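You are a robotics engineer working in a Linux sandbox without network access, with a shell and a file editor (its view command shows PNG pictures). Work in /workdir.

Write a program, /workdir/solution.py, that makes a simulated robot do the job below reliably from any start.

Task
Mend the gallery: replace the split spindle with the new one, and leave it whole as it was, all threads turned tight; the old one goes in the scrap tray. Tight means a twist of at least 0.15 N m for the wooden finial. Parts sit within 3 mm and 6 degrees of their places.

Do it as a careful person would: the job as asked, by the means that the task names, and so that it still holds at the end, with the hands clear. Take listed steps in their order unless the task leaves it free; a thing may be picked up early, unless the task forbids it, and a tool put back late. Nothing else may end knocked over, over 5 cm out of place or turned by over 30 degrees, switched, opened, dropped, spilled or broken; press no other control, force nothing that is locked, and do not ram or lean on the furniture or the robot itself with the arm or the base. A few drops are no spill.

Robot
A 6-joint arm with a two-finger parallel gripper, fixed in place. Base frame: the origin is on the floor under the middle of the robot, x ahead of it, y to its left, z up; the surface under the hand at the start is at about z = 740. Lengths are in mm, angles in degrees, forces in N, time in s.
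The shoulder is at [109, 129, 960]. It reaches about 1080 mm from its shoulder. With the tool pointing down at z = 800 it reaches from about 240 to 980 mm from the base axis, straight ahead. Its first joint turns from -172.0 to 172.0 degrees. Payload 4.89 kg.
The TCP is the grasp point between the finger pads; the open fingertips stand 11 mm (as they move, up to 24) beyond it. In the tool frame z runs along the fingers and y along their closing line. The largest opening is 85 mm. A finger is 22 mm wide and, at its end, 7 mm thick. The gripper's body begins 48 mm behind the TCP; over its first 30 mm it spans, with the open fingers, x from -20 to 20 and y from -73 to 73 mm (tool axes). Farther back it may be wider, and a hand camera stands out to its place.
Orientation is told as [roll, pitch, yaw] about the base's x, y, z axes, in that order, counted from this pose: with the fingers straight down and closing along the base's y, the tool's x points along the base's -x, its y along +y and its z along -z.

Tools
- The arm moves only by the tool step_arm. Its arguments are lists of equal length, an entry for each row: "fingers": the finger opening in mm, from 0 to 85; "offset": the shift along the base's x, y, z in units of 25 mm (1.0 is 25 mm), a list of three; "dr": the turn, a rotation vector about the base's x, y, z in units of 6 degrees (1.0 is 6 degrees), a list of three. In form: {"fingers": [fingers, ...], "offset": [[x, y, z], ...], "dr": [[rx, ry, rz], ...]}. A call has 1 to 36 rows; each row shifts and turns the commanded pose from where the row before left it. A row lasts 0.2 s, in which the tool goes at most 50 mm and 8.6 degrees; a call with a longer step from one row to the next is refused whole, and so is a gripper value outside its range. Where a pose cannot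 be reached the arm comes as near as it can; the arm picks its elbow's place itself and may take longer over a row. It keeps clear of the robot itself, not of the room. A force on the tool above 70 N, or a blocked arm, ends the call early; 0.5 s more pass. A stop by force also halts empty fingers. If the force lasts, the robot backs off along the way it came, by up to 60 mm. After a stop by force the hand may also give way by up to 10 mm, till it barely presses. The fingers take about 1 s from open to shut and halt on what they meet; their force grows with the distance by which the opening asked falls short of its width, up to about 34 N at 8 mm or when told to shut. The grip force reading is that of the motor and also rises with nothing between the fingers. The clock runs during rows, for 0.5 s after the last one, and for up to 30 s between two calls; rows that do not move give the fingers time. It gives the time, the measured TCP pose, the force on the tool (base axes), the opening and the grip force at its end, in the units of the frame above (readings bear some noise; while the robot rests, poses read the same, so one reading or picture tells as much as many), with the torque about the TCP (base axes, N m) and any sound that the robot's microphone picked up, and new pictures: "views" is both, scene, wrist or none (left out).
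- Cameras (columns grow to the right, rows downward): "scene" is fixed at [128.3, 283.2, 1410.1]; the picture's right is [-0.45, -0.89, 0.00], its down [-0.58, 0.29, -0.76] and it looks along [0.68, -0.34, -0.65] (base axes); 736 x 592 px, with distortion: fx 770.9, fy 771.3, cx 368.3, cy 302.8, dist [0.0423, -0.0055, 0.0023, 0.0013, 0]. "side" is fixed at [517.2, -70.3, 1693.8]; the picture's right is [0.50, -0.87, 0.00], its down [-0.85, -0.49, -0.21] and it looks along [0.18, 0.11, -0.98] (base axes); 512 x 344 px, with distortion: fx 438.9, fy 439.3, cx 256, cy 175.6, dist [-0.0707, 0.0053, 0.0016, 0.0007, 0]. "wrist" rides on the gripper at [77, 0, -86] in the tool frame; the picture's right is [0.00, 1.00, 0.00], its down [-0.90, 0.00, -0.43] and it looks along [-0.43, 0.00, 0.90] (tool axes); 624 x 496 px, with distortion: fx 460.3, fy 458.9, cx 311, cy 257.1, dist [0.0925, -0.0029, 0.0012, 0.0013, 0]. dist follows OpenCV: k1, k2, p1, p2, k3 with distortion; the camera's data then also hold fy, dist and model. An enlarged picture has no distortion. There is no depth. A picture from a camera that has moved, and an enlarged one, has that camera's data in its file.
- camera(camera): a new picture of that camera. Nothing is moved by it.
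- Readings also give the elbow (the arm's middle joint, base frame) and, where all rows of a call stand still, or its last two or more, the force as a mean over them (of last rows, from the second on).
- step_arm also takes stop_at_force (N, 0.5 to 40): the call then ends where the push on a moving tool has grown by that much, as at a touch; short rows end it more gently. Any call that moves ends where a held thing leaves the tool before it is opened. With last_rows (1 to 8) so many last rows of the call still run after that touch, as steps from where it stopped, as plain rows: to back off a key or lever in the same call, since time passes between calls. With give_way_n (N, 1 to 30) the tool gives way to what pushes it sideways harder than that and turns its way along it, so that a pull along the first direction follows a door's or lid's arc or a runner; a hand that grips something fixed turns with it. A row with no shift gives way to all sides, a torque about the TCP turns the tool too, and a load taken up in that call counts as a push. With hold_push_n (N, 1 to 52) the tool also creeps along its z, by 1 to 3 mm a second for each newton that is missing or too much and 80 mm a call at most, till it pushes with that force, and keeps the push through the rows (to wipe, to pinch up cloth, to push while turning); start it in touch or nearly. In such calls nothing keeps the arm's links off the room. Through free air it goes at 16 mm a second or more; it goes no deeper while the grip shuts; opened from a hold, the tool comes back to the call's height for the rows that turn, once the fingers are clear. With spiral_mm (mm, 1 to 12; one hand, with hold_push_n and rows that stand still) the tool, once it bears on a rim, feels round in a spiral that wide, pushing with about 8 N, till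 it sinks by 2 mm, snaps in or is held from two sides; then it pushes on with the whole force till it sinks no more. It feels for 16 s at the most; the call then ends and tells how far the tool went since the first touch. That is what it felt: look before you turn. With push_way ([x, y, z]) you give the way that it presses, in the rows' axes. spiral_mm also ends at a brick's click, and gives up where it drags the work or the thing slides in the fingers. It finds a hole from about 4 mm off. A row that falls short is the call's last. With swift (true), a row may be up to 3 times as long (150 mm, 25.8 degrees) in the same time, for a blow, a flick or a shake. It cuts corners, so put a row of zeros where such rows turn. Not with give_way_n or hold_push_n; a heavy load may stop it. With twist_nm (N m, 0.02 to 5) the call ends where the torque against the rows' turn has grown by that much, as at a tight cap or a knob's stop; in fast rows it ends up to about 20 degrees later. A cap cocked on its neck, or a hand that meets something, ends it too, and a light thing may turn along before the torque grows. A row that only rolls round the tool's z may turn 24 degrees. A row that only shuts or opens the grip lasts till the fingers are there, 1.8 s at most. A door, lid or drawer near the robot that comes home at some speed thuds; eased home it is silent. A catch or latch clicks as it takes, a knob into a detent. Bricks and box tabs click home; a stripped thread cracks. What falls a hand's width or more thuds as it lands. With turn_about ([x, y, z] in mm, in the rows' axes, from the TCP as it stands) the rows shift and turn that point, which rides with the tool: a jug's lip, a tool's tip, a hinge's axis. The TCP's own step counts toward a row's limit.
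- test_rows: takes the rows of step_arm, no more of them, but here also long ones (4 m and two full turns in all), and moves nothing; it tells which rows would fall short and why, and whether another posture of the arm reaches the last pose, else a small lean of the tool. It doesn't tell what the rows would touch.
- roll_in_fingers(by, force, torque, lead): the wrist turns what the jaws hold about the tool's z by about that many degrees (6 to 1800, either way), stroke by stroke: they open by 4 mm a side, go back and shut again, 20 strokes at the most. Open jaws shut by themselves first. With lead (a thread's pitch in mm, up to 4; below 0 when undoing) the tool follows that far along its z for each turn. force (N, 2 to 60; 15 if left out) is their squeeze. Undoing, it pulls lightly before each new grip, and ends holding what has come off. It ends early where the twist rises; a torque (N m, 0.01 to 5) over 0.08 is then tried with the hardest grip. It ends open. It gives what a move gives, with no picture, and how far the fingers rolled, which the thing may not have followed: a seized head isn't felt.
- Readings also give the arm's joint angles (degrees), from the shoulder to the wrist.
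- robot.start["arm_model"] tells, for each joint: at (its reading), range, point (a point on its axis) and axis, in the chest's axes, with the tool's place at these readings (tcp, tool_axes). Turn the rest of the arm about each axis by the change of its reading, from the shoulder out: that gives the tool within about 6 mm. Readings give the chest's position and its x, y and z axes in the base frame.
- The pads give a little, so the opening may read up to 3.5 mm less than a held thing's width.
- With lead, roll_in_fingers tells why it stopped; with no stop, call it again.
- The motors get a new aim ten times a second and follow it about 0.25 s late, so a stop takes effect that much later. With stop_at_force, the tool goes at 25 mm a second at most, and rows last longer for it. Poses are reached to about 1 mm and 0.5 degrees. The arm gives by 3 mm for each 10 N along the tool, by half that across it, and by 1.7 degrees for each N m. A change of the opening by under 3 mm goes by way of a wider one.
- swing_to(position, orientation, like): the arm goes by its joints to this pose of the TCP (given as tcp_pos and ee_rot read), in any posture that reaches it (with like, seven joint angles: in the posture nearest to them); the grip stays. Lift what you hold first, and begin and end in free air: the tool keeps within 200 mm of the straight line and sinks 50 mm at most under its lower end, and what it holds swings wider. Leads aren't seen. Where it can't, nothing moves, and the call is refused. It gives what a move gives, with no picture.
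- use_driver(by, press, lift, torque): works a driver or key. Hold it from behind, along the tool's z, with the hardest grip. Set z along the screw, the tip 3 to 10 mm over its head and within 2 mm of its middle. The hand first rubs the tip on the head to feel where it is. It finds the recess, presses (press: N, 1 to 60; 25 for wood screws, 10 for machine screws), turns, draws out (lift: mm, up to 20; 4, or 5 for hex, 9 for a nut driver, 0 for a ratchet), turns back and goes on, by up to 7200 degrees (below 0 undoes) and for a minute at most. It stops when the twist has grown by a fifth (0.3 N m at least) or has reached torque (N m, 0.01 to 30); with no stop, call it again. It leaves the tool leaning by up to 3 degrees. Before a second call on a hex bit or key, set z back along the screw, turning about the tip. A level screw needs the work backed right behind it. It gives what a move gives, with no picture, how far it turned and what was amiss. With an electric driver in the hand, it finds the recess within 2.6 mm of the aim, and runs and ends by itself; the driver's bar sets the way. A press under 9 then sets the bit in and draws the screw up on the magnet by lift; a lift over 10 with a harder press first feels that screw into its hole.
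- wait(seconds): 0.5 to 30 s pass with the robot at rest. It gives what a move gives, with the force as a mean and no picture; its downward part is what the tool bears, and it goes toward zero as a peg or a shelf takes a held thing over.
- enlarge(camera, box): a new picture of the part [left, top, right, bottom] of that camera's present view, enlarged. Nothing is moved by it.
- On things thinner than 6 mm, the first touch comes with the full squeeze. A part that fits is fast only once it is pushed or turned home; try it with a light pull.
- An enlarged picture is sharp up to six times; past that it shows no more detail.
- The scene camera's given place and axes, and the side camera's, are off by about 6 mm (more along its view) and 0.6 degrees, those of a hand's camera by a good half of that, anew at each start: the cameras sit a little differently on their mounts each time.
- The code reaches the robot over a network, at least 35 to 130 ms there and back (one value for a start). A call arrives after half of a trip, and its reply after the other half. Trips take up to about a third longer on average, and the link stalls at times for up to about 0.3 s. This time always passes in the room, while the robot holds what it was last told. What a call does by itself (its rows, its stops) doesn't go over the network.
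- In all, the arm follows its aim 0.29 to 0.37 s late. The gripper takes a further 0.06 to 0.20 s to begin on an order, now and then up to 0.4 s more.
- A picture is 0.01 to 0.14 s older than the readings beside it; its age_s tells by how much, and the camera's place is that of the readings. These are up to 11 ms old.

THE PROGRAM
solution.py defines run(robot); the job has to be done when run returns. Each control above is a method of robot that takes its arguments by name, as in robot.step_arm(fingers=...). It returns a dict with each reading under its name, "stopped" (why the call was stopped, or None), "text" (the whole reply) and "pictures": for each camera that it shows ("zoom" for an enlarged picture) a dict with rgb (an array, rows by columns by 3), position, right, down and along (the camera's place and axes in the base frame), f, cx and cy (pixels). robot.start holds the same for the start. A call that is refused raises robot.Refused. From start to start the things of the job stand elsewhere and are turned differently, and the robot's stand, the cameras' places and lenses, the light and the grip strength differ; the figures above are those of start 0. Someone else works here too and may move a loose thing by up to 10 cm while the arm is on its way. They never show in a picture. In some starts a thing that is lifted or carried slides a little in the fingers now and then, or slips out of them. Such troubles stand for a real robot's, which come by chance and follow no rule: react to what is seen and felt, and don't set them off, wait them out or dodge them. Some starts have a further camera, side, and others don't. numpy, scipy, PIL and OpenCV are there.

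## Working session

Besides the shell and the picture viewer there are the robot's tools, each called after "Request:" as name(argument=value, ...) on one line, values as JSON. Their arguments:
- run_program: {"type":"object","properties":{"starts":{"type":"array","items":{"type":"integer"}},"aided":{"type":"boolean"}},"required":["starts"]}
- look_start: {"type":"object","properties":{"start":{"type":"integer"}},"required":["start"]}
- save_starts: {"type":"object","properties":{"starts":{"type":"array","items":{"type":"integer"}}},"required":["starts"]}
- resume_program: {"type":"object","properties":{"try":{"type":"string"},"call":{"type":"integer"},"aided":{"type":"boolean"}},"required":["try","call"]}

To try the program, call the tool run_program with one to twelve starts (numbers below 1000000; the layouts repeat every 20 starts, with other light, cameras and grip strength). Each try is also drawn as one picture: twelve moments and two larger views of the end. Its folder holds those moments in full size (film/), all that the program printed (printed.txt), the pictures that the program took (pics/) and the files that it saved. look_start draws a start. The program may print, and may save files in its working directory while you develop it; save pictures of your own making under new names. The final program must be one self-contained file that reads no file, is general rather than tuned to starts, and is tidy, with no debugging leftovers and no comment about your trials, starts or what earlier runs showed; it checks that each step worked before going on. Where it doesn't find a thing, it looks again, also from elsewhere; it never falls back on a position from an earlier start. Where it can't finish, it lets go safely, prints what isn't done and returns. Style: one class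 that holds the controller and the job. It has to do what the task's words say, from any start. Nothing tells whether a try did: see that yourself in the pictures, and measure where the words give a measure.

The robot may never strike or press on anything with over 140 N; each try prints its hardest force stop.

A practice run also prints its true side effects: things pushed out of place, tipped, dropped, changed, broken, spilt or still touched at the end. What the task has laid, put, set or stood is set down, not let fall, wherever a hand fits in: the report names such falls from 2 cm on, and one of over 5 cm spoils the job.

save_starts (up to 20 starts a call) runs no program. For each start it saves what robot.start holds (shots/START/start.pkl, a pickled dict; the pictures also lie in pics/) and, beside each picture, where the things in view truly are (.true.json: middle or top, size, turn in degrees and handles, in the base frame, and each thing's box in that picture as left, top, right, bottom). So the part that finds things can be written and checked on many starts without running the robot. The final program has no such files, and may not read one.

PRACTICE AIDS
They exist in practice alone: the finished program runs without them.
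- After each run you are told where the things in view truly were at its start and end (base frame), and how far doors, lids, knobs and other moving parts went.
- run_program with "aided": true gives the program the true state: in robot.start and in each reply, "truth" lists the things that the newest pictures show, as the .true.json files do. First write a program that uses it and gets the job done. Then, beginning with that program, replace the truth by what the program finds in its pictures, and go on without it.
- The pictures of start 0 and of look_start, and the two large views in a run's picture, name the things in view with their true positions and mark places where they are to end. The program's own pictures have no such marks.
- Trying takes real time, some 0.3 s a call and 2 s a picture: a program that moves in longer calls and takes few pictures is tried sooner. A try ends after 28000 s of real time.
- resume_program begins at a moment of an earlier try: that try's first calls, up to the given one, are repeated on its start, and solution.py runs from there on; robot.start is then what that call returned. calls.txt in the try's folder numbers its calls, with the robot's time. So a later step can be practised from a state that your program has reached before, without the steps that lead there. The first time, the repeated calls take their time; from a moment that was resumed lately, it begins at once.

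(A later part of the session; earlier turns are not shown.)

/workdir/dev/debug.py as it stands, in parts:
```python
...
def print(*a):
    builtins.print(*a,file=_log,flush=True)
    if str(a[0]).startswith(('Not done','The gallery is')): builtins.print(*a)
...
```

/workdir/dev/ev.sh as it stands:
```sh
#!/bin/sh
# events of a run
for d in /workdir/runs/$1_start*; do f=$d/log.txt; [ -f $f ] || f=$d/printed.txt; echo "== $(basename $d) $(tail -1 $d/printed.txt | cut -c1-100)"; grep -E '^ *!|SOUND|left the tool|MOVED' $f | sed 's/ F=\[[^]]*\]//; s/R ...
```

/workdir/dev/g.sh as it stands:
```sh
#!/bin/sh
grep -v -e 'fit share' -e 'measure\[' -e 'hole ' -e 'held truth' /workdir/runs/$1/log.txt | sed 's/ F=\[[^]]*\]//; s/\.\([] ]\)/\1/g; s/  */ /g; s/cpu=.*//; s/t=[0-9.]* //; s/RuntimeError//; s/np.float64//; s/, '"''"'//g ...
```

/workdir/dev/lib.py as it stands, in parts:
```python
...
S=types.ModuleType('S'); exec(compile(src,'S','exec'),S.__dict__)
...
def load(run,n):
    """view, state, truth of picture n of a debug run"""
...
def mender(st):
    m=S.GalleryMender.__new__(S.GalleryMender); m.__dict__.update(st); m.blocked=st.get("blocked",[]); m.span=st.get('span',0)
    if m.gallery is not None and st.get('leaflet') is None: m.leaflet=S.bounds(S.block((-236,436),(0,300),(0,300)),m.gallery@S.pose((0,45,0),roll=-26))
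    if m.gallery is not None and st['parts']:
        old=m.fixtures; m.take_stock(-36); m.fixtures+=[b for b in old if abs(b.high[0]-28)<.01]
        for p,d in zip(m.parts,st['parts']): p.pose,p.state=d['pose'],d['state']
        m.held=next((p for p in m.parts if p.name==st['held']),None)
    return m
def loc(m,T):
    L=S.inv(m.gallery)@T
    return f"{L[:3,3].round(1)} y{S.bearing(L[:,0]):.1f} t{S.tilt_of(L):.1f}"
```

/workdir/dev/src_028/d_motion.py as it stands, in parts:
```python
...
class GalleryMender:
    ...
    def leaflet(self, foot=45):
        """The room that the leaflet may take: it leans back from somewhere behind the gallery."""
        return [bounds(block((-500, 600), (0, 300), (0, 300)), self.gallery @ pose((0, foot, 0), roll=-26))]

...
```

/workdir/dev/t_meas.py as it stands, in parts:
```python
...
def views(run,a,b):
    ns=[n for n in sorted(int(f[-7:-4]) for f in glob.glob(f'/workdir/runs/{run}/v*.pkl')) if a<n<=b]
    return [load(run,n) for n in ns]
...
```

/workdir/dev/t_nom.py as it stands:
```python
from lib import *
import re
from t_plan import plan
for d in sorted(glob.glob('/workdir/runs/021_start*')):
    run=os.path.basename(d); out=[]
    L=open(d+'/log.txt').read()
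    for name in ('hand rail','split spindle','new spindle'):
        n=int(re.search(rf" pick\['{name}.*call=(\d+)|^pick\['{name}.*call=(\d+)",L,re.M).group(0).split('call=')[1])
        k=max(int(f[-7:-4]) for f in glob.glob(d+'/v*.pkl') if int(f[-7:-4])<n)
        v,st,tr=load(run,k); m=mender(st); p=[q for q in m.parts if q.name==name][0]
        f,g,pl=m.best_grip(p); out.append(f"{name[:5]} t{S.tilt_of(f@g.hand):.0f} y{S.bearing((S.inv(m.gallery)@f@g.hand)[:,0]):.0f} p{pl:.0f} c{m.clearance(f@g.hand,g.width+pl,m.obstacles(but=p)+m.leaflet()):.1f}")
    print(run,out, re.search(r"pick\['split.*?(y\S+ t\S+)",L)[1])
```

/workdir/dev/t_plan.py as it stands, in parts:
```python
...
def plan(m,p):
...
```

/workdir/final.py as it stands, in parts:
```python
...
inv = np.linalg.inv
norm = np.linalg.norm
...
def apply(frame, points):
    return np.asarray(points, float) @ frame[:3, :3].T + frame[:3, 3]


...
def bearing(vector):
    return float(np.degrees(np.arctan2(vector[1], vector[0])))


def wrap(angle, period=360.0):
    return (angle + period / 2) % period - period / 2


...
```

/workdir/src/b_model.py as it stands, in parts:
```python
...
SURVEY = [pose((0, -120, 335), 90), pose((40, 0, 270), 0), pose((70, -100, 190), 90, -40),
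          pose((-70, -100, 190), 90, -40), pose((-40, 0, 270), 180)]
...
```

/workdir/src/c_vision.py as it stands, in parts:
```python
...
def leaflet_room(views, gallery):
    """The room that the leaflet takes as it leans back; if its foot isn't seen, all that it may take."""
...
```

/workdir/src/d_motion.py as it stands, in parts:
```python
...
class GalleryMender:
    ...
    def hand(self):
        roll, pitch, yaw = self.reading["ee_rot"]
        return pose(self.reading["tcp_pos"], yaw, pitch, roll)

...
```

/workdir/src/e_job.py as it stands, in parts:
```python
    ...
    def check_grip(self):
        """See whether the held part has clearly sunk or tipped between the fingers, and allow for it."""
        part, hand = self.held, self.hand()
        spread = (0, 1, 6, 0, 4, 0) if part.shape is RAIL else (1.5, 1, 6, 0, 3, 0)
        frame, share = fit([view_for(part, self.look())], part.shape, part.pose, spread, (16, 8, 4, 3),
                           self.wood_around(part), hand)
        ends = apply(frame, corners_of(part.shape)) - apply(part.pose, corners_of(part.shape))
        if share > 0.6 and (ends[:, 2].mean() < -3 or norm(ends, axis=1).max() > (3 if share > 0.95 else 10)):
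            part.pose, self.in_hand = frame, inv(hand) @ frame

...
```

```bash
cd /workdir; export OMP_NUM_THREADS=1; python dev/t_grip.py 021,028 v | cut -c1-190; python dev/t_nom.py | head -30
```

```text
270
021_start300 146 right finial -- before [-1.  -0.2 -2.4] after [ 0.3 -0.4 -0.6] tilt true 0 was 0.2 now 1.1 grip 0 [np.float64(0.86)]
021_start300 255 hand rail -- before [ 0.1 -0.5 -3.4] after [ 0.1 -0.4 -3.8] tilt true 2 was 0.2 now 0.3 grip 2 [np.float64(0.8)]
021_start302 83 left finial -- before [-0.2  0.5 -2.9] after [-0.2  0.6 -1.2] tilt true 0 was 0.2 now 1.1 grip 0 [np.float64(0.83)]
021_start302 143 right finial -- before [ 0.6  0.4 -3. ] after [ 0.7  0.4 -2.7] tilt true 1 was 0.4 now 1.6 grip 0 [np.float64(0.85)]
021_start303 146 right finial -- before [ 1.4 -0.2 -3.2] after [ 1.3 -0.3 -2.9] tilt true 0 was 0.1 now 0.3 grip 0 [np.float64(0.79)]
021_start303 161 hand rail CH before [ 0.4 -0.5 -1.8] after [ 0.4 -0.6 -3.7] tilt true 0 was 0.2 now 0.6 grip 1 [np.float64(1.0)]
021_start303 165 hand rail -- before [ 0.  -0.3 -3.9] after [ 0.  -0.4 -4.4] tilt true 1 was 0.2 now 0.2 grip 1 [np.float64(1.0)]
021_start306 85 left finial CH before [-0.1 -0.3 -5.3] after [ 0.8 -0.1 -1.9] tilt true 0 was 0.1 now 0.4 grip 0 [np.float64(0.91)]
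021_start306 149 right finial -- before [-0.  -0.3 -2.9] after [ 0.2 -0.2 -2.4] tilt true 0 was 0.1 now 0.2 grip 0 [np.float64(0.82)]
021_start306 255 hand rail CH before [ 0.2 -0.8  0.2] after [ 0.2 -0.7 -2.4] tilt true 0 was 0.2 now 0.4 grip 1 [np.float64(1.0)]
021_start307 145 right finial -- before [ 1.1  0.2 -3. ] after [ 1.1 -0.  -2.9] tilt true 0 was 0.1 now 0.1 grip 0 [np.float64(0.91)]
021_start308 84 left finial -- before [ 1.9  0.2 -2.6] after [ 1.9  0.1 -2.8] tilt true 0 was 0.2 now 0.6 grip 0 [np.float64(0.98)]
021_start309 146 right finial CH before [-0.1 -0.4 -4.8] after [-0.2 -0.3 -1. ] tilt true 0 was 0.4 now 0.6 grip 0 [np.float64(0.86)]
021_start309 191 hand rail -- before [ 0.1 -0.5 -3.9] after [ 0.1 -0.5 -4.2] tilt true 2 was 0.2 now 0.1 grip 2 [np.float64(0.85)]
021_start309 280 hand rail CH before [  0.4   0.1 -10.8] after [ 0.4 -0.  -3.4] tilt true 9 was 0.4 now 8.7 grip 8 [np.float64(1.0)]
021_start312 147 right finial -- before [-0.1 -0.3 -3.4] after [ 0.2 -0.5 -1.4] tilt true 0 was 0.1 now 0.2 grip 0 [np.float64(0.86)]
021_start312 166 hand rail CH before [ 0.1  0.5 -1.4] after [ 0.1  0.5 -0.5] tilt true 0 was 0.1 now 1.0 grip 1 [np.float64(1.0)]
021_start316 85 left finial -- before [ 1.3  0.2 -2.2] after [ 1.2  0.1 -2.3] tilt true 0 was 0.1 now 0.2 grip 0 [np.float64(0.88)]
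021_start316 252 hand rail CH before [-1.1  0.5 -1.5] after [-1.1  0.5  1.2] tilt true 0 was 0.1 now 1.0 grip 1 [np.float64(1.0)]
021_start317 86 left finial -- before [ 0.4 -0.4 -3.4] after [ 1.2 -0.4 -3.2] tilt true 0 was 0.1 now 0.2 grip 0 [np.float64(0.96)]
021_start317 145 right finial -- before [ 1.   0.5 -2.4] after [ 0.5  0.5 -1.8] tilt true 0 was 0.2 now 0.8 grip 0 [np.float64(0.82)]
021_start318 86 left finial CH before [-0.2  0.4 -4.8] after [ 0.4  0.5 -1.4] tilt true 0 was 0.1 now 0.4 grip 0 [np.float64(0.94)]
021_start318 147 right finial -- before [ 0.4 -0.1 -2.6] after [ 0.9 -0.1 -2. ] tilt true 0 was 0.1 now 0.4 grip 0 [np.float64(0.88)]
021_start318 349 right finial -- before [ 0.   0.1 -2.6] after [ 0.4  0.2 -2.3] tilt true 0 was 0.2 now 0.2 grip 0 [np.float64(0.87)]
028_start502 166 hand rail CH before [-0.4 -0.4 -0.1] after [-0.4 -0.6 -2.3] tilt true 1 was 0.2 now 0.8 grip 1 [np.float64(1.0)]
028_start502 280 hand rail CH before [-0.4  0.3  0.3] after [-0.4  0.3  3.9] tilt true 180 was 179.8 now 178.3 grip 178 [np.float64(0.86)]
028_start502 324 hand rail CH before [-2.9 -0.3 -2.3] after [-2.9 -0.5 -4.7] tilt true 90 was 89.9 now 89.3 grip 44 [np.float64(1.0)]
028_start502 327 hand rail CH before [-2.8 -0.4 -1.6] after [-2.8 -0.6 -4.3] tilt true 0 was 0.2 now 0.1 grip 45 [np.float64(1.0)]
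028_start504 84 left finial CH before [-0.6 -0.  -4.3] after [ 0.1 -0.2 -0.9] tilt true 0 was 0.1 now 0.8 grip 1 [np.float64(0.88)]
028_start504 145 right finial -- before [-1.3 -0.3 -2.7] after [-0.7 -0.5 -0.9] tilt true 0 was 0.2 now 1.0 grip 0 [np.float64(0.84)]
028_start505 86 left finial -- before [ 1.   0.  -3.1] after [ 1.6 -0.1 -2.4] tilt true 0 was 0.3 now 0.2 grip 0 [np.float64(0.97)]
028_start505 148 right finial -- before [ 0.5  0.5 -2.7] after [ 1.1  0.3 -1.7] tilt true 0 was 0.1 now 0.2 grip 0 [np.float64(0.81)]
028_start509 162 hand rail CH before [ 0.4 -0.2 -0.7] after [ 0.4 -0.1 -1.3] tilt true 1 was 0.1 now 1.3 grip 1 [np.float64(1.0)]
028_start509 166 hand rail CH before [ 0.  -0.2 -1.3] after [ 0.  -0.2 -2.3] tilt true 1 was 0.1 now 1.2 grip 1 [np.float64(1.0)]
028_start511 276 hand rail CH before [ 0.7  0.3 -2.6] after [ 0.7  0.4 -2.7] tilt true 2 was 0.2 now 2.0 grip 2 [np.float64(1.0)]
028_start513 86 left finial -- before [ 0.4 -0.6 -4.2] after [-0.1 -0.7 -3.6] tilt true 0 was 0.2 now 0.4 grip 0 [np.float64(0.91)]
028_start513 147 right finial -- before [-0.5 -0.3 -4. ] after [-0.6 -0.4 -3.2] tilt true 0 was 0.2 now 0.4 grip 0 [np.float64(0.89)]
028_start513 162 hand rail CH before [-0.1 -0.5 -3.5] after [-0.1 -0.6 -2.6] tilt true 3 was 0.1 now 3.3 grip 3 [np.float64(1.0)]
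028_start513 295 hand rail CH before [-0.1 -0.2  0.9] after [-0.1 -0.8 -5.7] tilt true 29 was 29.0 now 31.9 grip 3 [np.float64(0.94)]
028_start513 299 hand rail -- before [-1.  -1.1 -5.8] after [-1.  -1.  -6.3] tilt true 3 was 0.2 now 0.1 grip 3 [np.float64(0.83)]
028_start514 161 hand rail CH before [ 0.4  0.1 -0.3] after [0.4 0.3 1.2] tilt true 0 was 0.1 now 1.3 grip 1 [np.float64(0.98)]
028_start514 165 hand rail CH before [-0.2  0.4  0.2] after [-0.2  0.5  1.4] tilt true 0 was 0.1 now 1.3 grip 1 [np.float64(1.0)]
028_start515 149 right finial -- before [ 1.   0.1 -3.5] after [ 0.8  0.2 -2.8] tilt true 0 was 0.1 now 0.2 grip 0 [np.float64(0.84)]
028_start515 256 hand rail CH before [-0.7 -0.6 -1.1] after [-0.7 -0.7  1.6] tilt true 0 was 0.4 now 3.2 grip 4 [np.float64(0.75)]
028_start519 85 left finial -- before [-0.4 -0.1 -3.3] after [-0.3  0.  -2.7] tilt true 0 was 0.1 now 0.7 grip 0 [np.float64(0.91)]
028_start519 145 right finial -- before [-0.7  0.  -2.5] after [-0.5  0.1 -1.9] tilt true 0 was 0.2 now 1.0 grip 0 [np.float64(0.82)]Traceback (most recent call last):
  File "/workdir/dev/t_nom.py", line 11, in <module>
    f,g,pl=m.best_grip(p); out.append(f"{name[:5]} t{S.tilt_of(f@g.hand):.0f} y{S.bearing((S.inv(m.gallery)@f@g.hand)[:,0]):.0f} p{pl:.0f} c{m.clearance(f@g.hand,g.width+pl,m.obstacles(but=p)+m.leaflet()):.1f}")
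                                                                                                                                                                                                ~~~~~~~~~^^
TypeError: 'types.SimpleNamespace' object is not callable
```

```bash
cd /workdir; export OMP_NUM_THREADS=1; cat > /tmp/c.py <<'E'
import sys; sys.path.insert(0,'/workdir/dev')
from lib import *
from t_plan import plan
for run,n,name in (('028_start513',365,'new spindle'),('028_start513',377,'new spindle'),('025_start436',879,None)):
    fs=sorted(glob.glob(f'/workdir/runs/{run}/v*.pkl'))
    ns=[int(f[-7:-4]) for f in fs]
    st=load(run,ns[14])[1]; G=st['gallery']; views=[]
    for k in ns[:11]:
        v,s,tr=load(run,k)
        if v.cam=='wrist' and any(np.linalg.norm((S.inv(G)@v.hand-h)[:3,3])<30 for h in S.SURVEY[:2]): v.pose=v.hand@st['mount']; views.append(v)
    nxt=min(k for k in ns if k>n)
    m=mender(load(run,nxt)[1]); m.leaflet=S.leaflet_room(views[:2],G)
    t=m.table[:,0]; m.table=cv2.convexHull(np.vstack([t,t+250*G[:2,1]]).astype(np.float32))
    print(run,[(p.name,p.state,loc(m,p.pose)) for p in m.parts if (S.inv(G)@p.pose)[1,3]>40], m.leaflet.low,m.leaflet.high)
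    for p in m.parts:
        if (S.inv(G)@p.pose)[1,3]>40 and p.state=='loose':
            t=time.time(); print(plan(m,p),time.time()-t)
E
python /tmp/c.py
```

```text
028_start513 [('new spindle', 'loose', '[-75.8 226.6   4.7] y24.9 t89.4')] [-315.   -3.    0.] [315. 300. 300.]
 grip(t28 rel65 w13) park([   0 -150] t90 1s) grip(t45 rel45 w13) OK 0.7012283802032471
028_start513 [('new spindle', 'loose', '[-76.1 225.1   5.4] y-45.3 t89.1')] [-315.   -3.    0.] [315. 300. 300.]
 grip(t15 rel90 w13) park([   0 -150] t90 1s) grip(t45 rel45 w13) OK 0.633530855178833
025_start436 [('new spindle', 'loose', '[-59.9 152.1   6.8] y-130.4 t90.9')] [-315.   -3.    0.] [315. 300. 300.]
 draw(top t0 way[-12 -43] 5s) grip(t56 rel35 w13) OK 4.5567240715026855
```

```bash
cd /workdir; export OMP_NUM_THREADS=1; sed -i 's/(3 if share > 0.95 else 10)/(5 if share > 0.95 else 10)/' src/e_job.py; sed -i 's/+m.leaflet()//g; s/+m.leaflet([0-9]*)//g' dev/*.py; python dev/t_grip.py 021,028 v | grep CH | cut -c1-190; python dev/t_nom.py | head -30; ./build.sh debug
```

```text
021_start306 85 left finial CH before [-0.1 -0.3 -5.3] after [ 0.8 -0.1 -1.9] tilt true 0 was 0.1 now 0.4 grip 0 [np.float64(0.91)]
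021_start309 146 right finial CH before [-0.1 -0.4 -4.8] after [-0.2 -0.3 -1. ] tilt true 0 was 0.4 now 0.6 grip 0 [np.float64(0.86)]
021_start309 280 hand rail CH before [  0.4   0.1 -10.8] after [ 0.4 -0.  -3.4] tilt true 9 was 0.4 now 8.7 grip 8 [np.float64(1.0)]
021_start316 252 hand rail CH before [-1.1  0.5 -1.5] after [-1.1  0.5  1.2] tilt true 0 was 0.1 now 1.0 grip 1 [np.float64(1.0)]
021_start318 86 left finial CH before [-0.2  0.4 -4.8] after [ 0.4  0.5 -1.4] tilt true 0 was 0.1 now 0.4 grip 0 [np.float64(0.94)]
028_start502 280 hand rail CH before [-0.4  0.3  0.3] after [-0.4  0.3  3.9] tilt true 180 was 179.8 now 178.3 grip 178 [np.float64(0.86)]
028_start504 84 left finial CH before [-0.6 -0.  -4.3] after [ 0.1 -0.2 -0.9] tilt true 0 was 0.1 now 0.8 grip 1 [np.float64(0.88)]
028_start513 162 hand rail CH before [-0.1 -0.5 -3.5] after [-0.1 -0.6 -2.6] tilt true 3 was 0.1 now 3.3 grip 3 [np.float64(1.0)]
028_start513 295 hand rail CH before [-0.1 -0.2  0.9] after [-0.1 -0.8 -5.7] tilt true 29 was 29.0 now 31.9 grip 3 [np.float64(0.94)]
028_start515 256 hand rail CH before [-0.7 -0.6 -1.1] after [-0.7 -0.7  1.6] tilt true 0 was 0.4 now 3.2 grip 4 [np.float64(0.75)]
021_start300 ['hand  t0 y0 p13 c12.2', 'split t45 y0 p13 c5.8', 'new s t0 y90 p13 c51.3'] y-0.1 t45.1
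021_start301 ['hand  t0 y0 p13 c12.2', 'split t45 y-0 p13 c5.8', 'new s t0 y90 p13 c43.8'] y0.1 t45.0
021_start302 ['hand  t0 y-0 p13 c12.2', 'split t45 y0 p13 c5.8', 'new s t0 y90 p13 c48.4'] y-0.0 t45.0
021_start303 ['hand  t0 y0 p13 c12.2', 'split t45 y0 p13 c5.8', 'new s t0 y90 p13 c44.9'] y0.1 t44.8
021_start306 ['hand  t0 y-0 p13 c12.2', 'split t45 y-0 p13 c5.8', 'new s t0 y90 p13 c51.4'] y-0.1 t44.9
021_start307 ['hand  t0 y0 p13 c12.2', 'split t45 y-0 p13 c5.8', 'new s t0 y90 p13 c51.8'] y-0.3 t45.2
021_start308 ['hand  t0 y-0 p13 c12.2', 'split t45 y-0 p13 c5.8', 'new s t0 y90 p13 c51.1'] y-0.1 t44.9
021_start309 ['hand  t0 y-0 p13 c12.2', 'split t45 y-0 p13 c5.8', 'new s t0 y90 p13 c45.5'] y-0.0 t45.0
021_start312 ['hand  t0 y0 p13 c12.2', 'split t45 y-0 p13 c5.8', 'new s t0 y90 p13 c51.9'] y0.1 t45.0
021_start316 ['hand  t0 y0 p13 c12.2', 'split t45 y0 p13 c5.8', 'new s t0 y90 p13 c51.4'] y0.1 t45.0
021_start317 ['hand  t0 y-0 p13 c12.2', 'split t45 y-0 p13 c5.8', 'new s t0 y90 p13 c52.1'] y0.2 t44.9
021_start318 ['hand  t0 y0 p13 c12.2', 'split t45 y-0 p13 c5.8', 'new s t0 y90 p13 c51.5'] y-0.1 t44.8
1538 final.py
```

Request:
run_program(starts=[513,607], aided=true)

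```text
start 513: the program ran to its end; ended at 793 s after 435 calls; force stops 0; side effects: none; picture: runs/031_start513/film.png
truly, at the start (base frame, mm): spindle middle [298.0, 655.0, 803.0], turned 0.0 degrees; spindle middle [210.0, 535.0, 794.0], turned 0.0 degrees; spindle middle [370.0, 655.0, 803.0], turned 0.0 degrees; spindle middle [406.0, 655.0, 803.0], turned 0.0 degrees; spindle middle [442.0, 655.0, 803.0], turned 0.0 degrees; gallery hand rail middle [370.0, 655.0, 848.0], turned 0.0 degrees; wooden finial middle [260.0, 655.0, 875.0], turned 0.0 degrees; wooden finial middle [480.0, 655.0, 875.0], turned 0.0 degrees; split spindle middle [334.0, 655.0, 803.0], turned 0.0 degrees; scrap tray top [610.0, 585.0, 744.0], turned 0.0 degrees
truly, at the end (base frame, mm): spindle middle [298.0, 655.0, 803.0], turned 0.0 degrees; spindle middle [334.0, 655.0, 803.0], turned 0.0 degrees; spindle middle [370.0, 655.0, 803.0], turned 0.0 degrees; spindle middle [406.0, 655.0, 803.0], turned 0.0 degrees; spindle middle [442.0, 655.0, 803.0], turned 0.0 degrees; gallery hand rail middle [370.0, 655.0, 848.0], turned 0.0 degrees; wooden finial middle [260.0, 655.0, 875.0], turned 160.0 degrees; wooden finial middle [480.0, 655.0, 875.0], turned 133.0 degrees; split spindle middle [609.0, 586.0, 751.0], turned -1.0 degrees; scrap tray top [611.0, 585.0, 744.0], turned 0.0 degrees; scrap tray middle [611.0, 585.0, 753.0], turned 0.0 degrees
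The gallery is mended.

start 607: the program ran to its end; ended at 800 s after 432 calls; force stops 0; side effects: none; picture: runs/031_start607/film.png
truly, at the start (base frame, mm): spindle middle [655.0, -248.0, 803.0], turned -90.0 degrees; spindle middle [535.0, -160.0, 794.0], turned -90.0 degrees; spindle middle [655.0, -320.0, 803.0], turned -90.0 degrees; spindle middle [655.0, -356.0, 803.0], turned -90.0 degrees; spindle middle [655.0, -392.0, 803.0], turned -90.0 degrees; gallery hand rail middle [655.0, -320.0, 848.0], turned -90.0 degrees; wooden finial middle [655.0, -210.0, 875.0], turned -90.0 degrees; wooden finial middle [655.0, -430.0, 875.0], turned -90.0 degrees; split spindle middle [655.0, -284.0, 803.0], turned -90.0 degrees; scrap tray top [585.0, -560.0, 744.0], turned -90.0 degrees
truly, at the end (base frame, mm): spindle middle [655.0, -248.0, 803.0], turned -90.0 degrees; spindle middle [655.0, -284.0, 803.0], turned -74.0 degrees; spindle middle [655.0, -320.0, 803.0], turned -90.0 degrees; spindle middle [655.0, -356.0, 803.0], turned -90.0 degrees; spindle middle [655.0, -392.0, 803.0], turned -90.0 degrees; gallery hand rail middle [654.0, -320.0, 848.0], turned -90.0 degrees; wooden finial middle [655.0, -210.0, 875.0], turned 44.0 degrees; wooden finial middle [655.0, -430.0, 875.0], turned 60.0 degrees; split spindle middle [582.0, -562.0, 751.0], turned 86.0 degrees; scrap tray top [585.0, -560.0, 744.0], turned -90.0 degrees; gallery leaflet middle [838.0, -348.0, 873.0], turned -80.0 degrees; scrap tray middle [585.0, -560.0, 753.0], turned -90.0 degrees
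The gallery is mended.
```

```bash
cd /workdir; dev/ev.sh 031; for r in 031_start513 031_start607; do grep -E "pick\['hand rail|check_grip|held truth" runs/$r/log.txt | cut -c1-200; done
```

```text
== 031_start513 The gallery is mended.
      STOP step_arm stopped in row 16: the held thing left the tool; the commanded pose is now the measured one
      SOUND ['heard: thud']
 !find_tray[] t=339.3 call=181 hand=[219.4 -64.  218.3] y83.9 t2.9 o=0.0 ('the split spindle slipped from the fingers')
!scrap['split spindle'] t=339.3 call=181 hand=[219.4 -64.  218.3] y83.9 t2.9 o=0.0 ('the split spindle slipped from the fingers')
== 031_start607 The gallery is mended.
      SOUND ['heard: thud']
!park['hand rail'] t=302.0 call=160 hand=[-17.1 -91.3 173.9] y0.3 t0.2 o=7.6 ('the hand rail slipped from the fingers')
      held truth wooden finial [ 0.7  0.4 -2.5] 0 0
 check_grip[] t=153.3 call=84 hand=[ -82.7 -139.5   69.7] y90.0 t0.2 o=23.7 F=[-0.1  0.7 -1. ] r= pose=[ -82.8 -139.5   40.7] y90.0 t0.2 held cpu=0.1
      held truth wooden finial [ 0.6 -0.2 -1.8] 0 0
 check_grip[] t=275.1 call=145 hand=[ 110.7 -141.4   69. ] y90.2 t0.1 o=23.4 F=[-0.1  0.2  0.1] r= pose=[ 110.6 -141.3   40. ] y90.2 t0.1 held cpu=0.1
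pick['hand rail', '', '', 13.0] t=301.5 call=159 hand=[-35.4   0.2 158.7] y-0.1 t0.1 o=26.2 F=[-0.3 -0.9 -0.6] r= pose=[  0.1   0.2 134.8] y-0.1 t0.1 held cpu=0.1
      held truth gallery hand rail [-0.2  0.  -0.9] 0 0
check_grip[] t=301.5 call=160 hand=[-35.4   0.2 158.7] y-0.1 t0.1 o=26.2 F=[-0.3 -0.9 -0.6] r= pose=[  0.1   0.2 134.8] y-0.1 t0.1 held cpu=0.1
      held truth gallery hand rail [ 0.7  0.3 -0.9] 0 0
 check_grip[] t=306.2 call=164 hand=[-17.3 -91.   61.6] y-0.1 t0.2 o=26.2 F=[-0.1 -0.1 -1.7] r= pose=[ 18.2 -91.1  37.9] y-0.1 t0.2 held cpu=0.1
      held truth split spindle [-0.4 -0.2  0.2] 0 0
 check_grip[] t=333.6 call=179 hand=[-48.7  -0.6 118.8] y0.1 t45.0 o=12.9 F=[-0.4 -0.2 -0.1] r= pose=[-35.7  -0.6  34.1] y0.1 t0.0 held cpu=0.1
      held truth split spindle [-0.4  0.8 -0.8] 90 91
 check_grip[] t=367.1 call=204 hand=[159.7 -65.2  44.7] y172.0 t30.0 o=14.0 F=[-0.2 -0.2 -0.9] r= pose=[175.2 -59.9  24.6] y84.9 t91.1 held cpu=0.1
      held truth split spindle [-0.6  0.3 -1.1] 64 65
      held truth spindle [-0.2  0.2 -1.2] 0 0
 check_grip[] t=423.4 call=241 hand=[-161.1 -120.2  112. ] y89.9 t0.3 o=12.5 F=[-0.1  0.3  0.4] r= pose=[-160.7 -119.8   25.1] y89.9 t0.3 held cpu=0.1
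      held truth spindle [-0.9  0.5 -1. ] 0 0
  check_grip[] t=428.8 call=245 hand=[-35.9   0.6 142.8] y89.9 t0.3 o=12.5 F=[-0.8  0.7 -0.3] r= pose=[-35.4   1.   55.9] y89.9 t0.3 held cpu=0.1
 pick['hand rail', '', '', 13.0] t=468.5 call=274 hand=[-16.5 -91.8  48.2] y-0.1 t0.1 o=26.2 F=[ 0.7 -0.6 -0.2] r= pose=[ 20.1 -91.8  23.3] y-0.1 t0.1 held cpu=0.2
      held truth gallery hand rail [ 0.8  0.  -0.3] 0 0
 check_grip[] t=468.5 call=275 hand=[-16.5 -91.8  48.2] y-0.1 t0.1 o=26.2 F=[ 0.7 -0.6 -0.2] r= pose=[ 20.1 -91.8  23.3] y-0.1 t0.1 held cpu=0.1
      held truth gallery hand rail [ 0.5 -0.6 -0.8] 0 0
  check_grip[] t=472.2 call=278 hand=[-39.3  -0.2 171.7] y-0.1 t0.1 o=26.2 F=[ 0.2  0.  -1. ] r= pose=[ -2.6  -0.2 146.8] y-0.1 t0.1 held cpu=0.1
      held truth wooden finial [ 0.   0.5 -1.1] 0 0
 check_grip[] t=520.2 call=308 hand=[ -82.6 -138.2   52.9] y90.1 t0.1 o=23.6 F=[ 0.8  0.1 -0.5] r= pose=[ -82.7 -137.9   24.4] y90.1 t0.1 held cpu=0.1
      held truth wooden finial [ 0.1 -0.1 -1.4] 0 0
 check_grip[] t=651.4 call=373 hand=[ 109.8 -139.8   54.2] y90.1 t0.2 o=23.2 F=[-0.1 -0.4  1.4] r= pose=[ 109.9 -139.9   25.7] y90.1 t0.2 held cpu=0.1
      held truth wooden finial [-1.  -0.1 -2.1] 0 0
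 check_grip[] t=152.1 call=83 hand=[ -81.7 -151.    67.2] y90.0 t0.2 o=23.0 F=[-0.5  0.5 -0.2] r= pose=[ -81.6 -151.    38.2] y90.0 t0.2 held cpu=0.1
      held truth wooden finial [-0.6 -0.4 -2.1] 0 0
 check_grip[] t=272.1 call=143 hand=[ 110.  -139.2   68.3] y90.2 t0.0 o=23.2 F=[0.6 0.1 0.5] r= pose=[ 110.  -139.2   39.3] y90.2 t0.0 held cpu=0.1
pick['hand rail', '', '', 13.0] t=299.2 call=157 hand=[-36.9  -0.6 158.5] y-0.1 t0.1 o=26.1 F=[-0.3  0.7 -0.1] r= pose=[ -0.3  -0.6 134.8] y-0.1 t0.1 held cpu=0.1
      held truth gallery hand rail [ 0.5 -0.3 -0. ] 0 0
check_grip[] t=299.2 call=158 hand=[-36.9  -0.6 158.5] y-0.1 t0.1 o=26.1 F=[-0.3  0.7 -0.1] r= pose=[ -0.3  -0.6 134.8] y-0.1 t0.1 held cpu=0.1
pick['hand rail', '', '', 13.0] t=334.2 call=184 hand=[-17.1 -82.2  48.8] y-0.0 t0.2 o=26.0 F=[-0.6 -0.5 -0.4] r= pose=[ 17.5 -82.3  24.7] y-0.0 t0.2 held cpu=0.2
      held truth gallery hand rail [-0.2  0.4  0.1] 0 0
check_grip[] t=334.2 call=185 hand=[-17.1 -82.2  48.8] y-0.0 t0.2 o=26.0 F=[-0.6 -0.5 -0.4] r= pose=[ 17.5 -82.3  24.7] y-0.0 t0.2 held cpu=0.1
      held truth gallery hand rail [-0.1 -0.3 -0.2] 0 0
 check_grip[] t=336.7 call=188 hand=[-14.2 -90.5  64.1] y-0.0 t0.3 o=26.0 F=[ 0.8  0.1 -0.5] r= pose=[ 20.4 -90.7  40. ] y-0.0 t0.3 held cpu=0.1
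      held truth split spindle [ 0.2  0.1 -0.3] 0 0
 check_grip[] t=363.8 call=203 hand=[-50.   -0.1 120.6] y0.1 t44.9 o=12.6 F=[ 0.2 -0.5 -0.8] r= pose=[-36.2  -0.1  34.9] y0.1 t0.1 held cpu=0.1
      held truth split spindle [-0.2 -0.4 -0.5] 45 45
      held truth spindle [-0.   0.5 -4. ] 1 0
 check_grip[] t=422.8 call=241 hand=[-159.2 -120.7  112.3] y90.0 t0.1 o=12.9 F=[ 1.  -0.4 -0.1] r= pose=[-159.5 -118.7   20.8] y90.0 t1.1 held cpu=0.1
      held truth spindle [-0.8 -0.6  0.7] 1 0
  check_grip[] t=428.2 call=245 hand=[-35.   -2.6 146.6] y90.0 t1.1 o=12.9 F=[-0.1  0.4 -0.5] r= pose=[-35.4  -2.2  55.1] y90.0 t0.1 held cpu=0.1
 pick['hand rail', '', '', 13.0] t=485.2 call=275 hand=[-14.3 -90.4  48.4] y0.4 t0.1 o=26.0 F=[ 0.3  0.2 -0.3] r= pose=[ 19.7 -90.2  25. ] y0.4 t0.1 held cpu=0.2
      held truth gallery hand rail [ 0.6  0.3 -0.2] 0 0
 check_grip[] t=485.2 call=276 hand=[-14.3 -90.4  48.4] y0.4 t0.1 o=26.0 F=[ 0.3  0.2 -0.3] r= pose=[ 19.7 -90.2  25. ] y0.4 t0.1 held cpu=0.1
      held truth gallery hand rail [ 1.1 -0.6 -0.7] 0 0
  check_grip[] t=489.1 call=279 hand=[-35.    0.7 172.7] y-0.1 t0.3 o=26.0 F=[ 0.4 -0.8  0.1] r= pose=[ -0.8   0.7 149.5] y-0.1 t0.3 held cpu=0.1
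      held truth wooden finial [ 0.2  0.5 -0.3] 0 0
 check_grip[] t=535.5 call=309 hand=[ -81.1 -152.6   53.7] y90.1 t0.1 o=23.4 F=[ 0.  -1.1  0.8] r= pose=[ -81.2 -152.2   25.4] y90.1 t0.1 held cpu=0.1
      held truth wooden finial [ 0.9 -0.5 -0.9] 0 0
 check_grip[] t=669.0 call=373 hand=[ 108.9 -141.6   55.5] y89.8 t0.1 o=23.3 F=[-0.1  0.5  0.1] r= pose=[ 108.9 -141.8   27.1] y89.8 t0.1 held cpu=0.1
```

```bash
cd /workdir; cat > /tmp/sp.py <<'E'
import sys; sys.path.insert(0,'/workdir/dev')
from lib import *
for d in sorted(glob.glob('/workdir/runs/02[18]_*')+glob.glob('/workdir/runs/03[1-9]_*')):
    fs=sorted(glob.glob(d+'/v*.pkl'))
    if len(fs)<20: continue
    G=pickle.load(open(fs[14],'rb'))[2]['gallery']; out=[]; last=None
    for f in fs:
        p,c,st,tr=pickle.load(open(f,'rb'))
        for t in tr or []:
            if t['name']=='spindle' and 'centre' in t:
                c=S.apply(S.inv(G),t['centre'])
                if abs(c[1])<2 and t['tilt']<4 and abs(c[0]+36)>5: continue
                k=(round(S.wrap(t['yaw']-S.bearing(G[:,0]))),t['tilt'])
                if last is None or abs(k[0]-last[0])>1: out.append(f"{f[-7:-4]}:{k[0]}(t{k[1]},z{c[2]:.0f})"); last=k
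    print(d[-12:],' '.join(out))
E
python /tmp/sp.py; dev/g.sh 031_start607 | sed -n '/new spindle/,$p' | tail -n +30 | head -60
```

```text
021_start300 003:0(t0,z54)
021_start301 003:0(t0,z54)
021_start302 003:0(t0,z54)
021_start303 003:0(t0,z52)
021_start306 003:0(t0,z54)
021_start307 003:0(t0,z54)
021_start308 003:0(t0,z54)
021_start309 003:0(t0,z53)
021_start312 003:0(t0,z53)
021_start316 003:0(t0,z54)
021_start317 003:0(t0,z53)
021_start318 003:0(t0,z54) 223:-25(t0,z100)
028_start501 003:0(t0,z54)
028_start502 003:0(t0,z54)
028_start504 003:0(t0,z53)
028_start505 003:0(t0,z54) 233:16(t0,z63)
028_start509 003:0(t0,z54)
028_start510 003:0(t0,z54)
028_start511 003:0(t0,z54)
028_start513 003:0(t0,z52) 358:-93(t91,z5)
028_start514 003:0(t0,z54) 288:3(t0,z63)
028_start515 003:0(t0,z53) 234:16(t0,z62)
028_start516 003:0(t0,z54)
028_start519 003:0(t0,z53)
031_start513 003:0(t0,z53)
031_start607 003:0(t0,z54) 254:16(t0,z63)
 comes_free[] call=112 hand=[109 -0.5 150.9] y-149.3 t0.2 o=23.2 r=False 
 roll 334 dz=0.9 T=-0.04 j6=-167.1 
 comes_free[] call=118 hand=[108.9 -0.8 151.2] y-149.3 t0.2 o=23.1 r=False 
 roll 334 dz=1.1 T=-0.01 j6=-166.6 
 comes_free[] call=124 hand=[109.7 -0.3 151.7] y-149.5 t0.3 o=23.3 r=False 
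 roll 334 dz=0.7 T=-0.04 j6=-166.6 
 comes_free[] call=131 hand=[109.7 -0.2 151.8] y-149.5 t0.3 o=23.2 r=False 
 roll 334 dz=0.5 T=0.02 j6=-167.1 
 comes_free[] call=139 hand=[108.6 -0.4 161 ] y-149.3 t0.2 o=23.2 r=True 
unscrew['right finial'] call=140 hand=[109.2 0.2 172 ] y-149.3 t0.2 o=23.2 r= 
 check_grip[] call=143 hand=[ 110 -139.2 68.3] y90.2 t0.0 o=23.2 r= pose=[ 110 -139.2 39.3] y90.2 t0.0 held 
 touch[55, 3] call=145 hand=[ 109 -140.6 30.8] y90.2 t0.1 o=23.2 r=True 
 let_go[] call=147 hand=[ 109.4 -139.3 74.8] y90.2 t0.1 o=37.0 r= 
park['right finial'] call=147 hand=[ 109.4 -139.3 74.8] y90.2 t0.1 o=37.0 r= 
find_tray[] call=150 hand=[237.3 -70.3 189.7] y90.2 t0.1 o=84.7 r=True [240.4 -70.3 0 ] y179.9 t0.0 
pick['hand rail', 13.0] call=157 hand=[-36.9 -0.6 158.5] y-0.1 t0.1 o=26.1 r= pose=[ -0.3 -0.6 134.8] y-0.1 t0.1 held 
check_grip[] call=158 hand=[-36.9 -0.6 158.5] y-0.1 t0.1 o=26.1 r= pose=[ -0.3 -0.6 134.8] y-0.1 t0.1 held 
 SOUND ['heard: thud']
!park['hand rail'] call=160 hand=[-17.1 -91.3 173.9] y0.3 t0.2 o=7.6 ('the hand rail slipped from the fingers')
take off the hand rail: the hand rail slipped from the fingers
find_tray[] call=165 hand=[241.7 -70.7 187 ] y89.8 t0.2 o=85.0 r=True [240.4 -70.1 0 ] y179.9 t0.0 
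locate['hand rail'] call=175 hand=[ 20.5 -151.9 199.2] y89.9 t0.2 o=85.0 r= pose=[ 17.9 -81.8 -0.4] y0.2 t0.0 loose 
pick['hand rail', 13.0] call=184 hand=[-17.1 -82.2 48.8] y-0.0 t0.2 o=26.0 r= pose=[ 17.5 -82.3 24.7] y-0.0 t0.2 held 
check_grip[] call=185 hand=[-17.1 -82.2 48.8] y-0.0 t0.2 o=26.0 r= pose=[ 17.5 -82.3 24.7] y-0.0 t0.2 held 
 check_grip[] call=188 hand=[-14.2 -90.5 64.1] y-0.0 t0.3 o=26.0 r= pose=[ 20.4 -90.7 40 ] y-0.0 t0.3 held 
 touch[55, 3] call=190 hand=[-15.1 -90.4 23.8] y-0.0 t0.2 o=26.0 r=True 
 let_go[] call=192 hand=[-14.9 -90.4 68.4] y-0.0 t0.2 o=39.5 r= 
park['hand rail'] call=192 hand=[-14.9 -90.4 68.4] y-0.0 t0.2 o=39.5 r= 
 find_tray[] call=195 hand=[239.6 -69.5 188.6] y90.2 t0.2 o=84.8 r=True [240.4 -70 0 ] y-180.0 t0.0 
 pick['split spindle', 13.0] call=202 hand=[-50 -0.1 120.6] y0.1 t44.9 o=12.6 r= pose=[-36.2 -0.1 34.9] y0.1 t0.1 held 
 check_grip[] call=203 hand=[-50 -0.1 120.6] y0.1 t44.9 o=12.6 r= pose=[-36.2 -0.1 34.9] y0.1 t0.1 held 
 find_tray[] call=207 hand=[242 -69.3 189.2] y89.9 t0.1 o=12.6 r=True [240.4 -70.2 0 ] y-179.9 t0.0 
 touch[40, 3] call=211 hand=[ 240.8 -104.5 42.3] y-90.1 t29.9 o=12.6 r=True 
 let_go[] call=213 hand=[ 240.6 -104.6 87.4] y-90.1 t29.9 o=26.3 r= 
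 locate['split spindle'] call=220 hand=[ 240.7 -141.3 200.9] y90.1 t0.2 o=85.1 r= pose=[241.7 -26 9.9] y-9.4 t89.6 loose 
 find_tray[] call=223 hand=[239.7 -71.2 190.2] y90.1 t0.2 o=85.1 r=True [240.5 -69.8 0 ] y180.0 t0.0 
scrap['split spindle'] call=223 hand=[239.7 -71.2 190.2] y90.1 t0.2 o=85.1 r= 
 find_tray[] call=225 hand=[240.4 -70.3 190.3] y90.1 t0.2 o=85.1 r=True [240.6 -69.8 0 ] y179.9 t0.0 
 locate['new spindle'] call=232 hand=[-157.4 -191.7 199.3] y89.9 t0.0 o=85.1 r= pose=[-159.6 -119.9 7.5] y-28.1 t0.0 loose 
 pick['new spindle', 13.0] call=240 hand=[-159.2 -120.7 112.3] y90.0 t0.1 o=12.9 r= pose=[-159.2 -120.1 25.8] y90.0 t0.1 held 
 check_grip[] call=241 hand=[-159.2 -120.7 112.3] y90.0 t0.1 o=12.9 r= pose=[-159.5 -118.7 20.8] y90.0 t1.1 held 
 check_grip[] call=245 hand=[-35 -2.6 146.6] y90.0 t1.1 o=12.9 r= pose=[-35.4 -2.2 55.1] y90.0 t0.1 held 
 touch[33.0, 5] call=247 hand=[-34.4 -0.9 117.4] y90.0 t1.2 o=12.9 r=True 
 press[8, 3] call=248 hand=[-35.6 0.9 105.3] y90.4 t1.3 o=12.5 r= 
 set_in['new spindle', 3] call=249 hand=[-35.7 1.2 105.3] y90.4 t1.3 o=12.5 r=True 
 let_go[] call=251 hand=[-37 0.6 148.5] y90.4 t1.2 o=26.5 r= 
 check_home['new spindle'] call=256 hand=[ 3.7 -100.7 151.2] y89.6 t45.0 o=85.0 r= pose=[-36 -0 17] y-0.0 t0.0 placed 
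put_home['new spindle'] call=256 hand=[ 3.7 -100.7 151.2] y89.6 t45.0 o=85.0 r= 
 find_tray[] call=259 hand=[240.8 -69.3 190.4] y89.9 t0.2 o=85.0 r=True [240.7 -69.7 0 ] y180.0 t0.0 
 locate['hand rail'] call=266 hand=[ 19.6 -160 198.3] y89.8 t0.1 o=85.0 r= pose=[ 19.3 -90.4 0.2] y0.2 t0.0 loose 
 pick['hand rail', 13.0] call=275 hand=[-14.3 -90.4 48.4] y0.4 t0.1 o=26.0 r= pose=[ 19.7 -90.2 25 ] y0.4 t0.1 held 
 check_grip[] call=276 hand=[-14.3 -90.4 48.4] y0.4 t0.1 o=26.0 r= pose=[ 19.7 -90.2 25 ] y0.4 t0.1 held 
 check_grip[] call=279 hand=[-35 0.7 172.7] y-0.1 t0.3 o=26.0 r= pose=[ -0.8 0.7 149.5] y-0.1 t0.3 held 
 touch[42.0, 5] call=281 hand=[-33.9 -0.2 133.4] y-0.0 t0.1 o=26.0 r=True 
 STOP step_arm stopped in row 5: it sank and bears again, or is held from two sides; the commanded pose is now the measured one
 press[8, 3] call=282 hand=[-34 -0.6 124.6] y-0.0 t0.5 o=26.0 r= 
 set_in['hand rail', 3] call=283 hand=[-34 -0.6 124.6] y-0.0 t0.5 o=26.0 r=True 
 let_go[] call=285 hand=[-33.5 -1.5 166.4] y-0.0 t0.5 o=39.6 r= 
 check_home['hand rail'] call=290 hand=[ 69.3 -101.3 149.9] y90.3 t45.1 o=85.1 r= pose=[ 0 -0 101] y-0.0 t0.0 placed 
put_home['hand rail'] call=290 hand=[ 69.3 -101.3 149.9] y90.3 t45.1 o=85.1 r= 
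```

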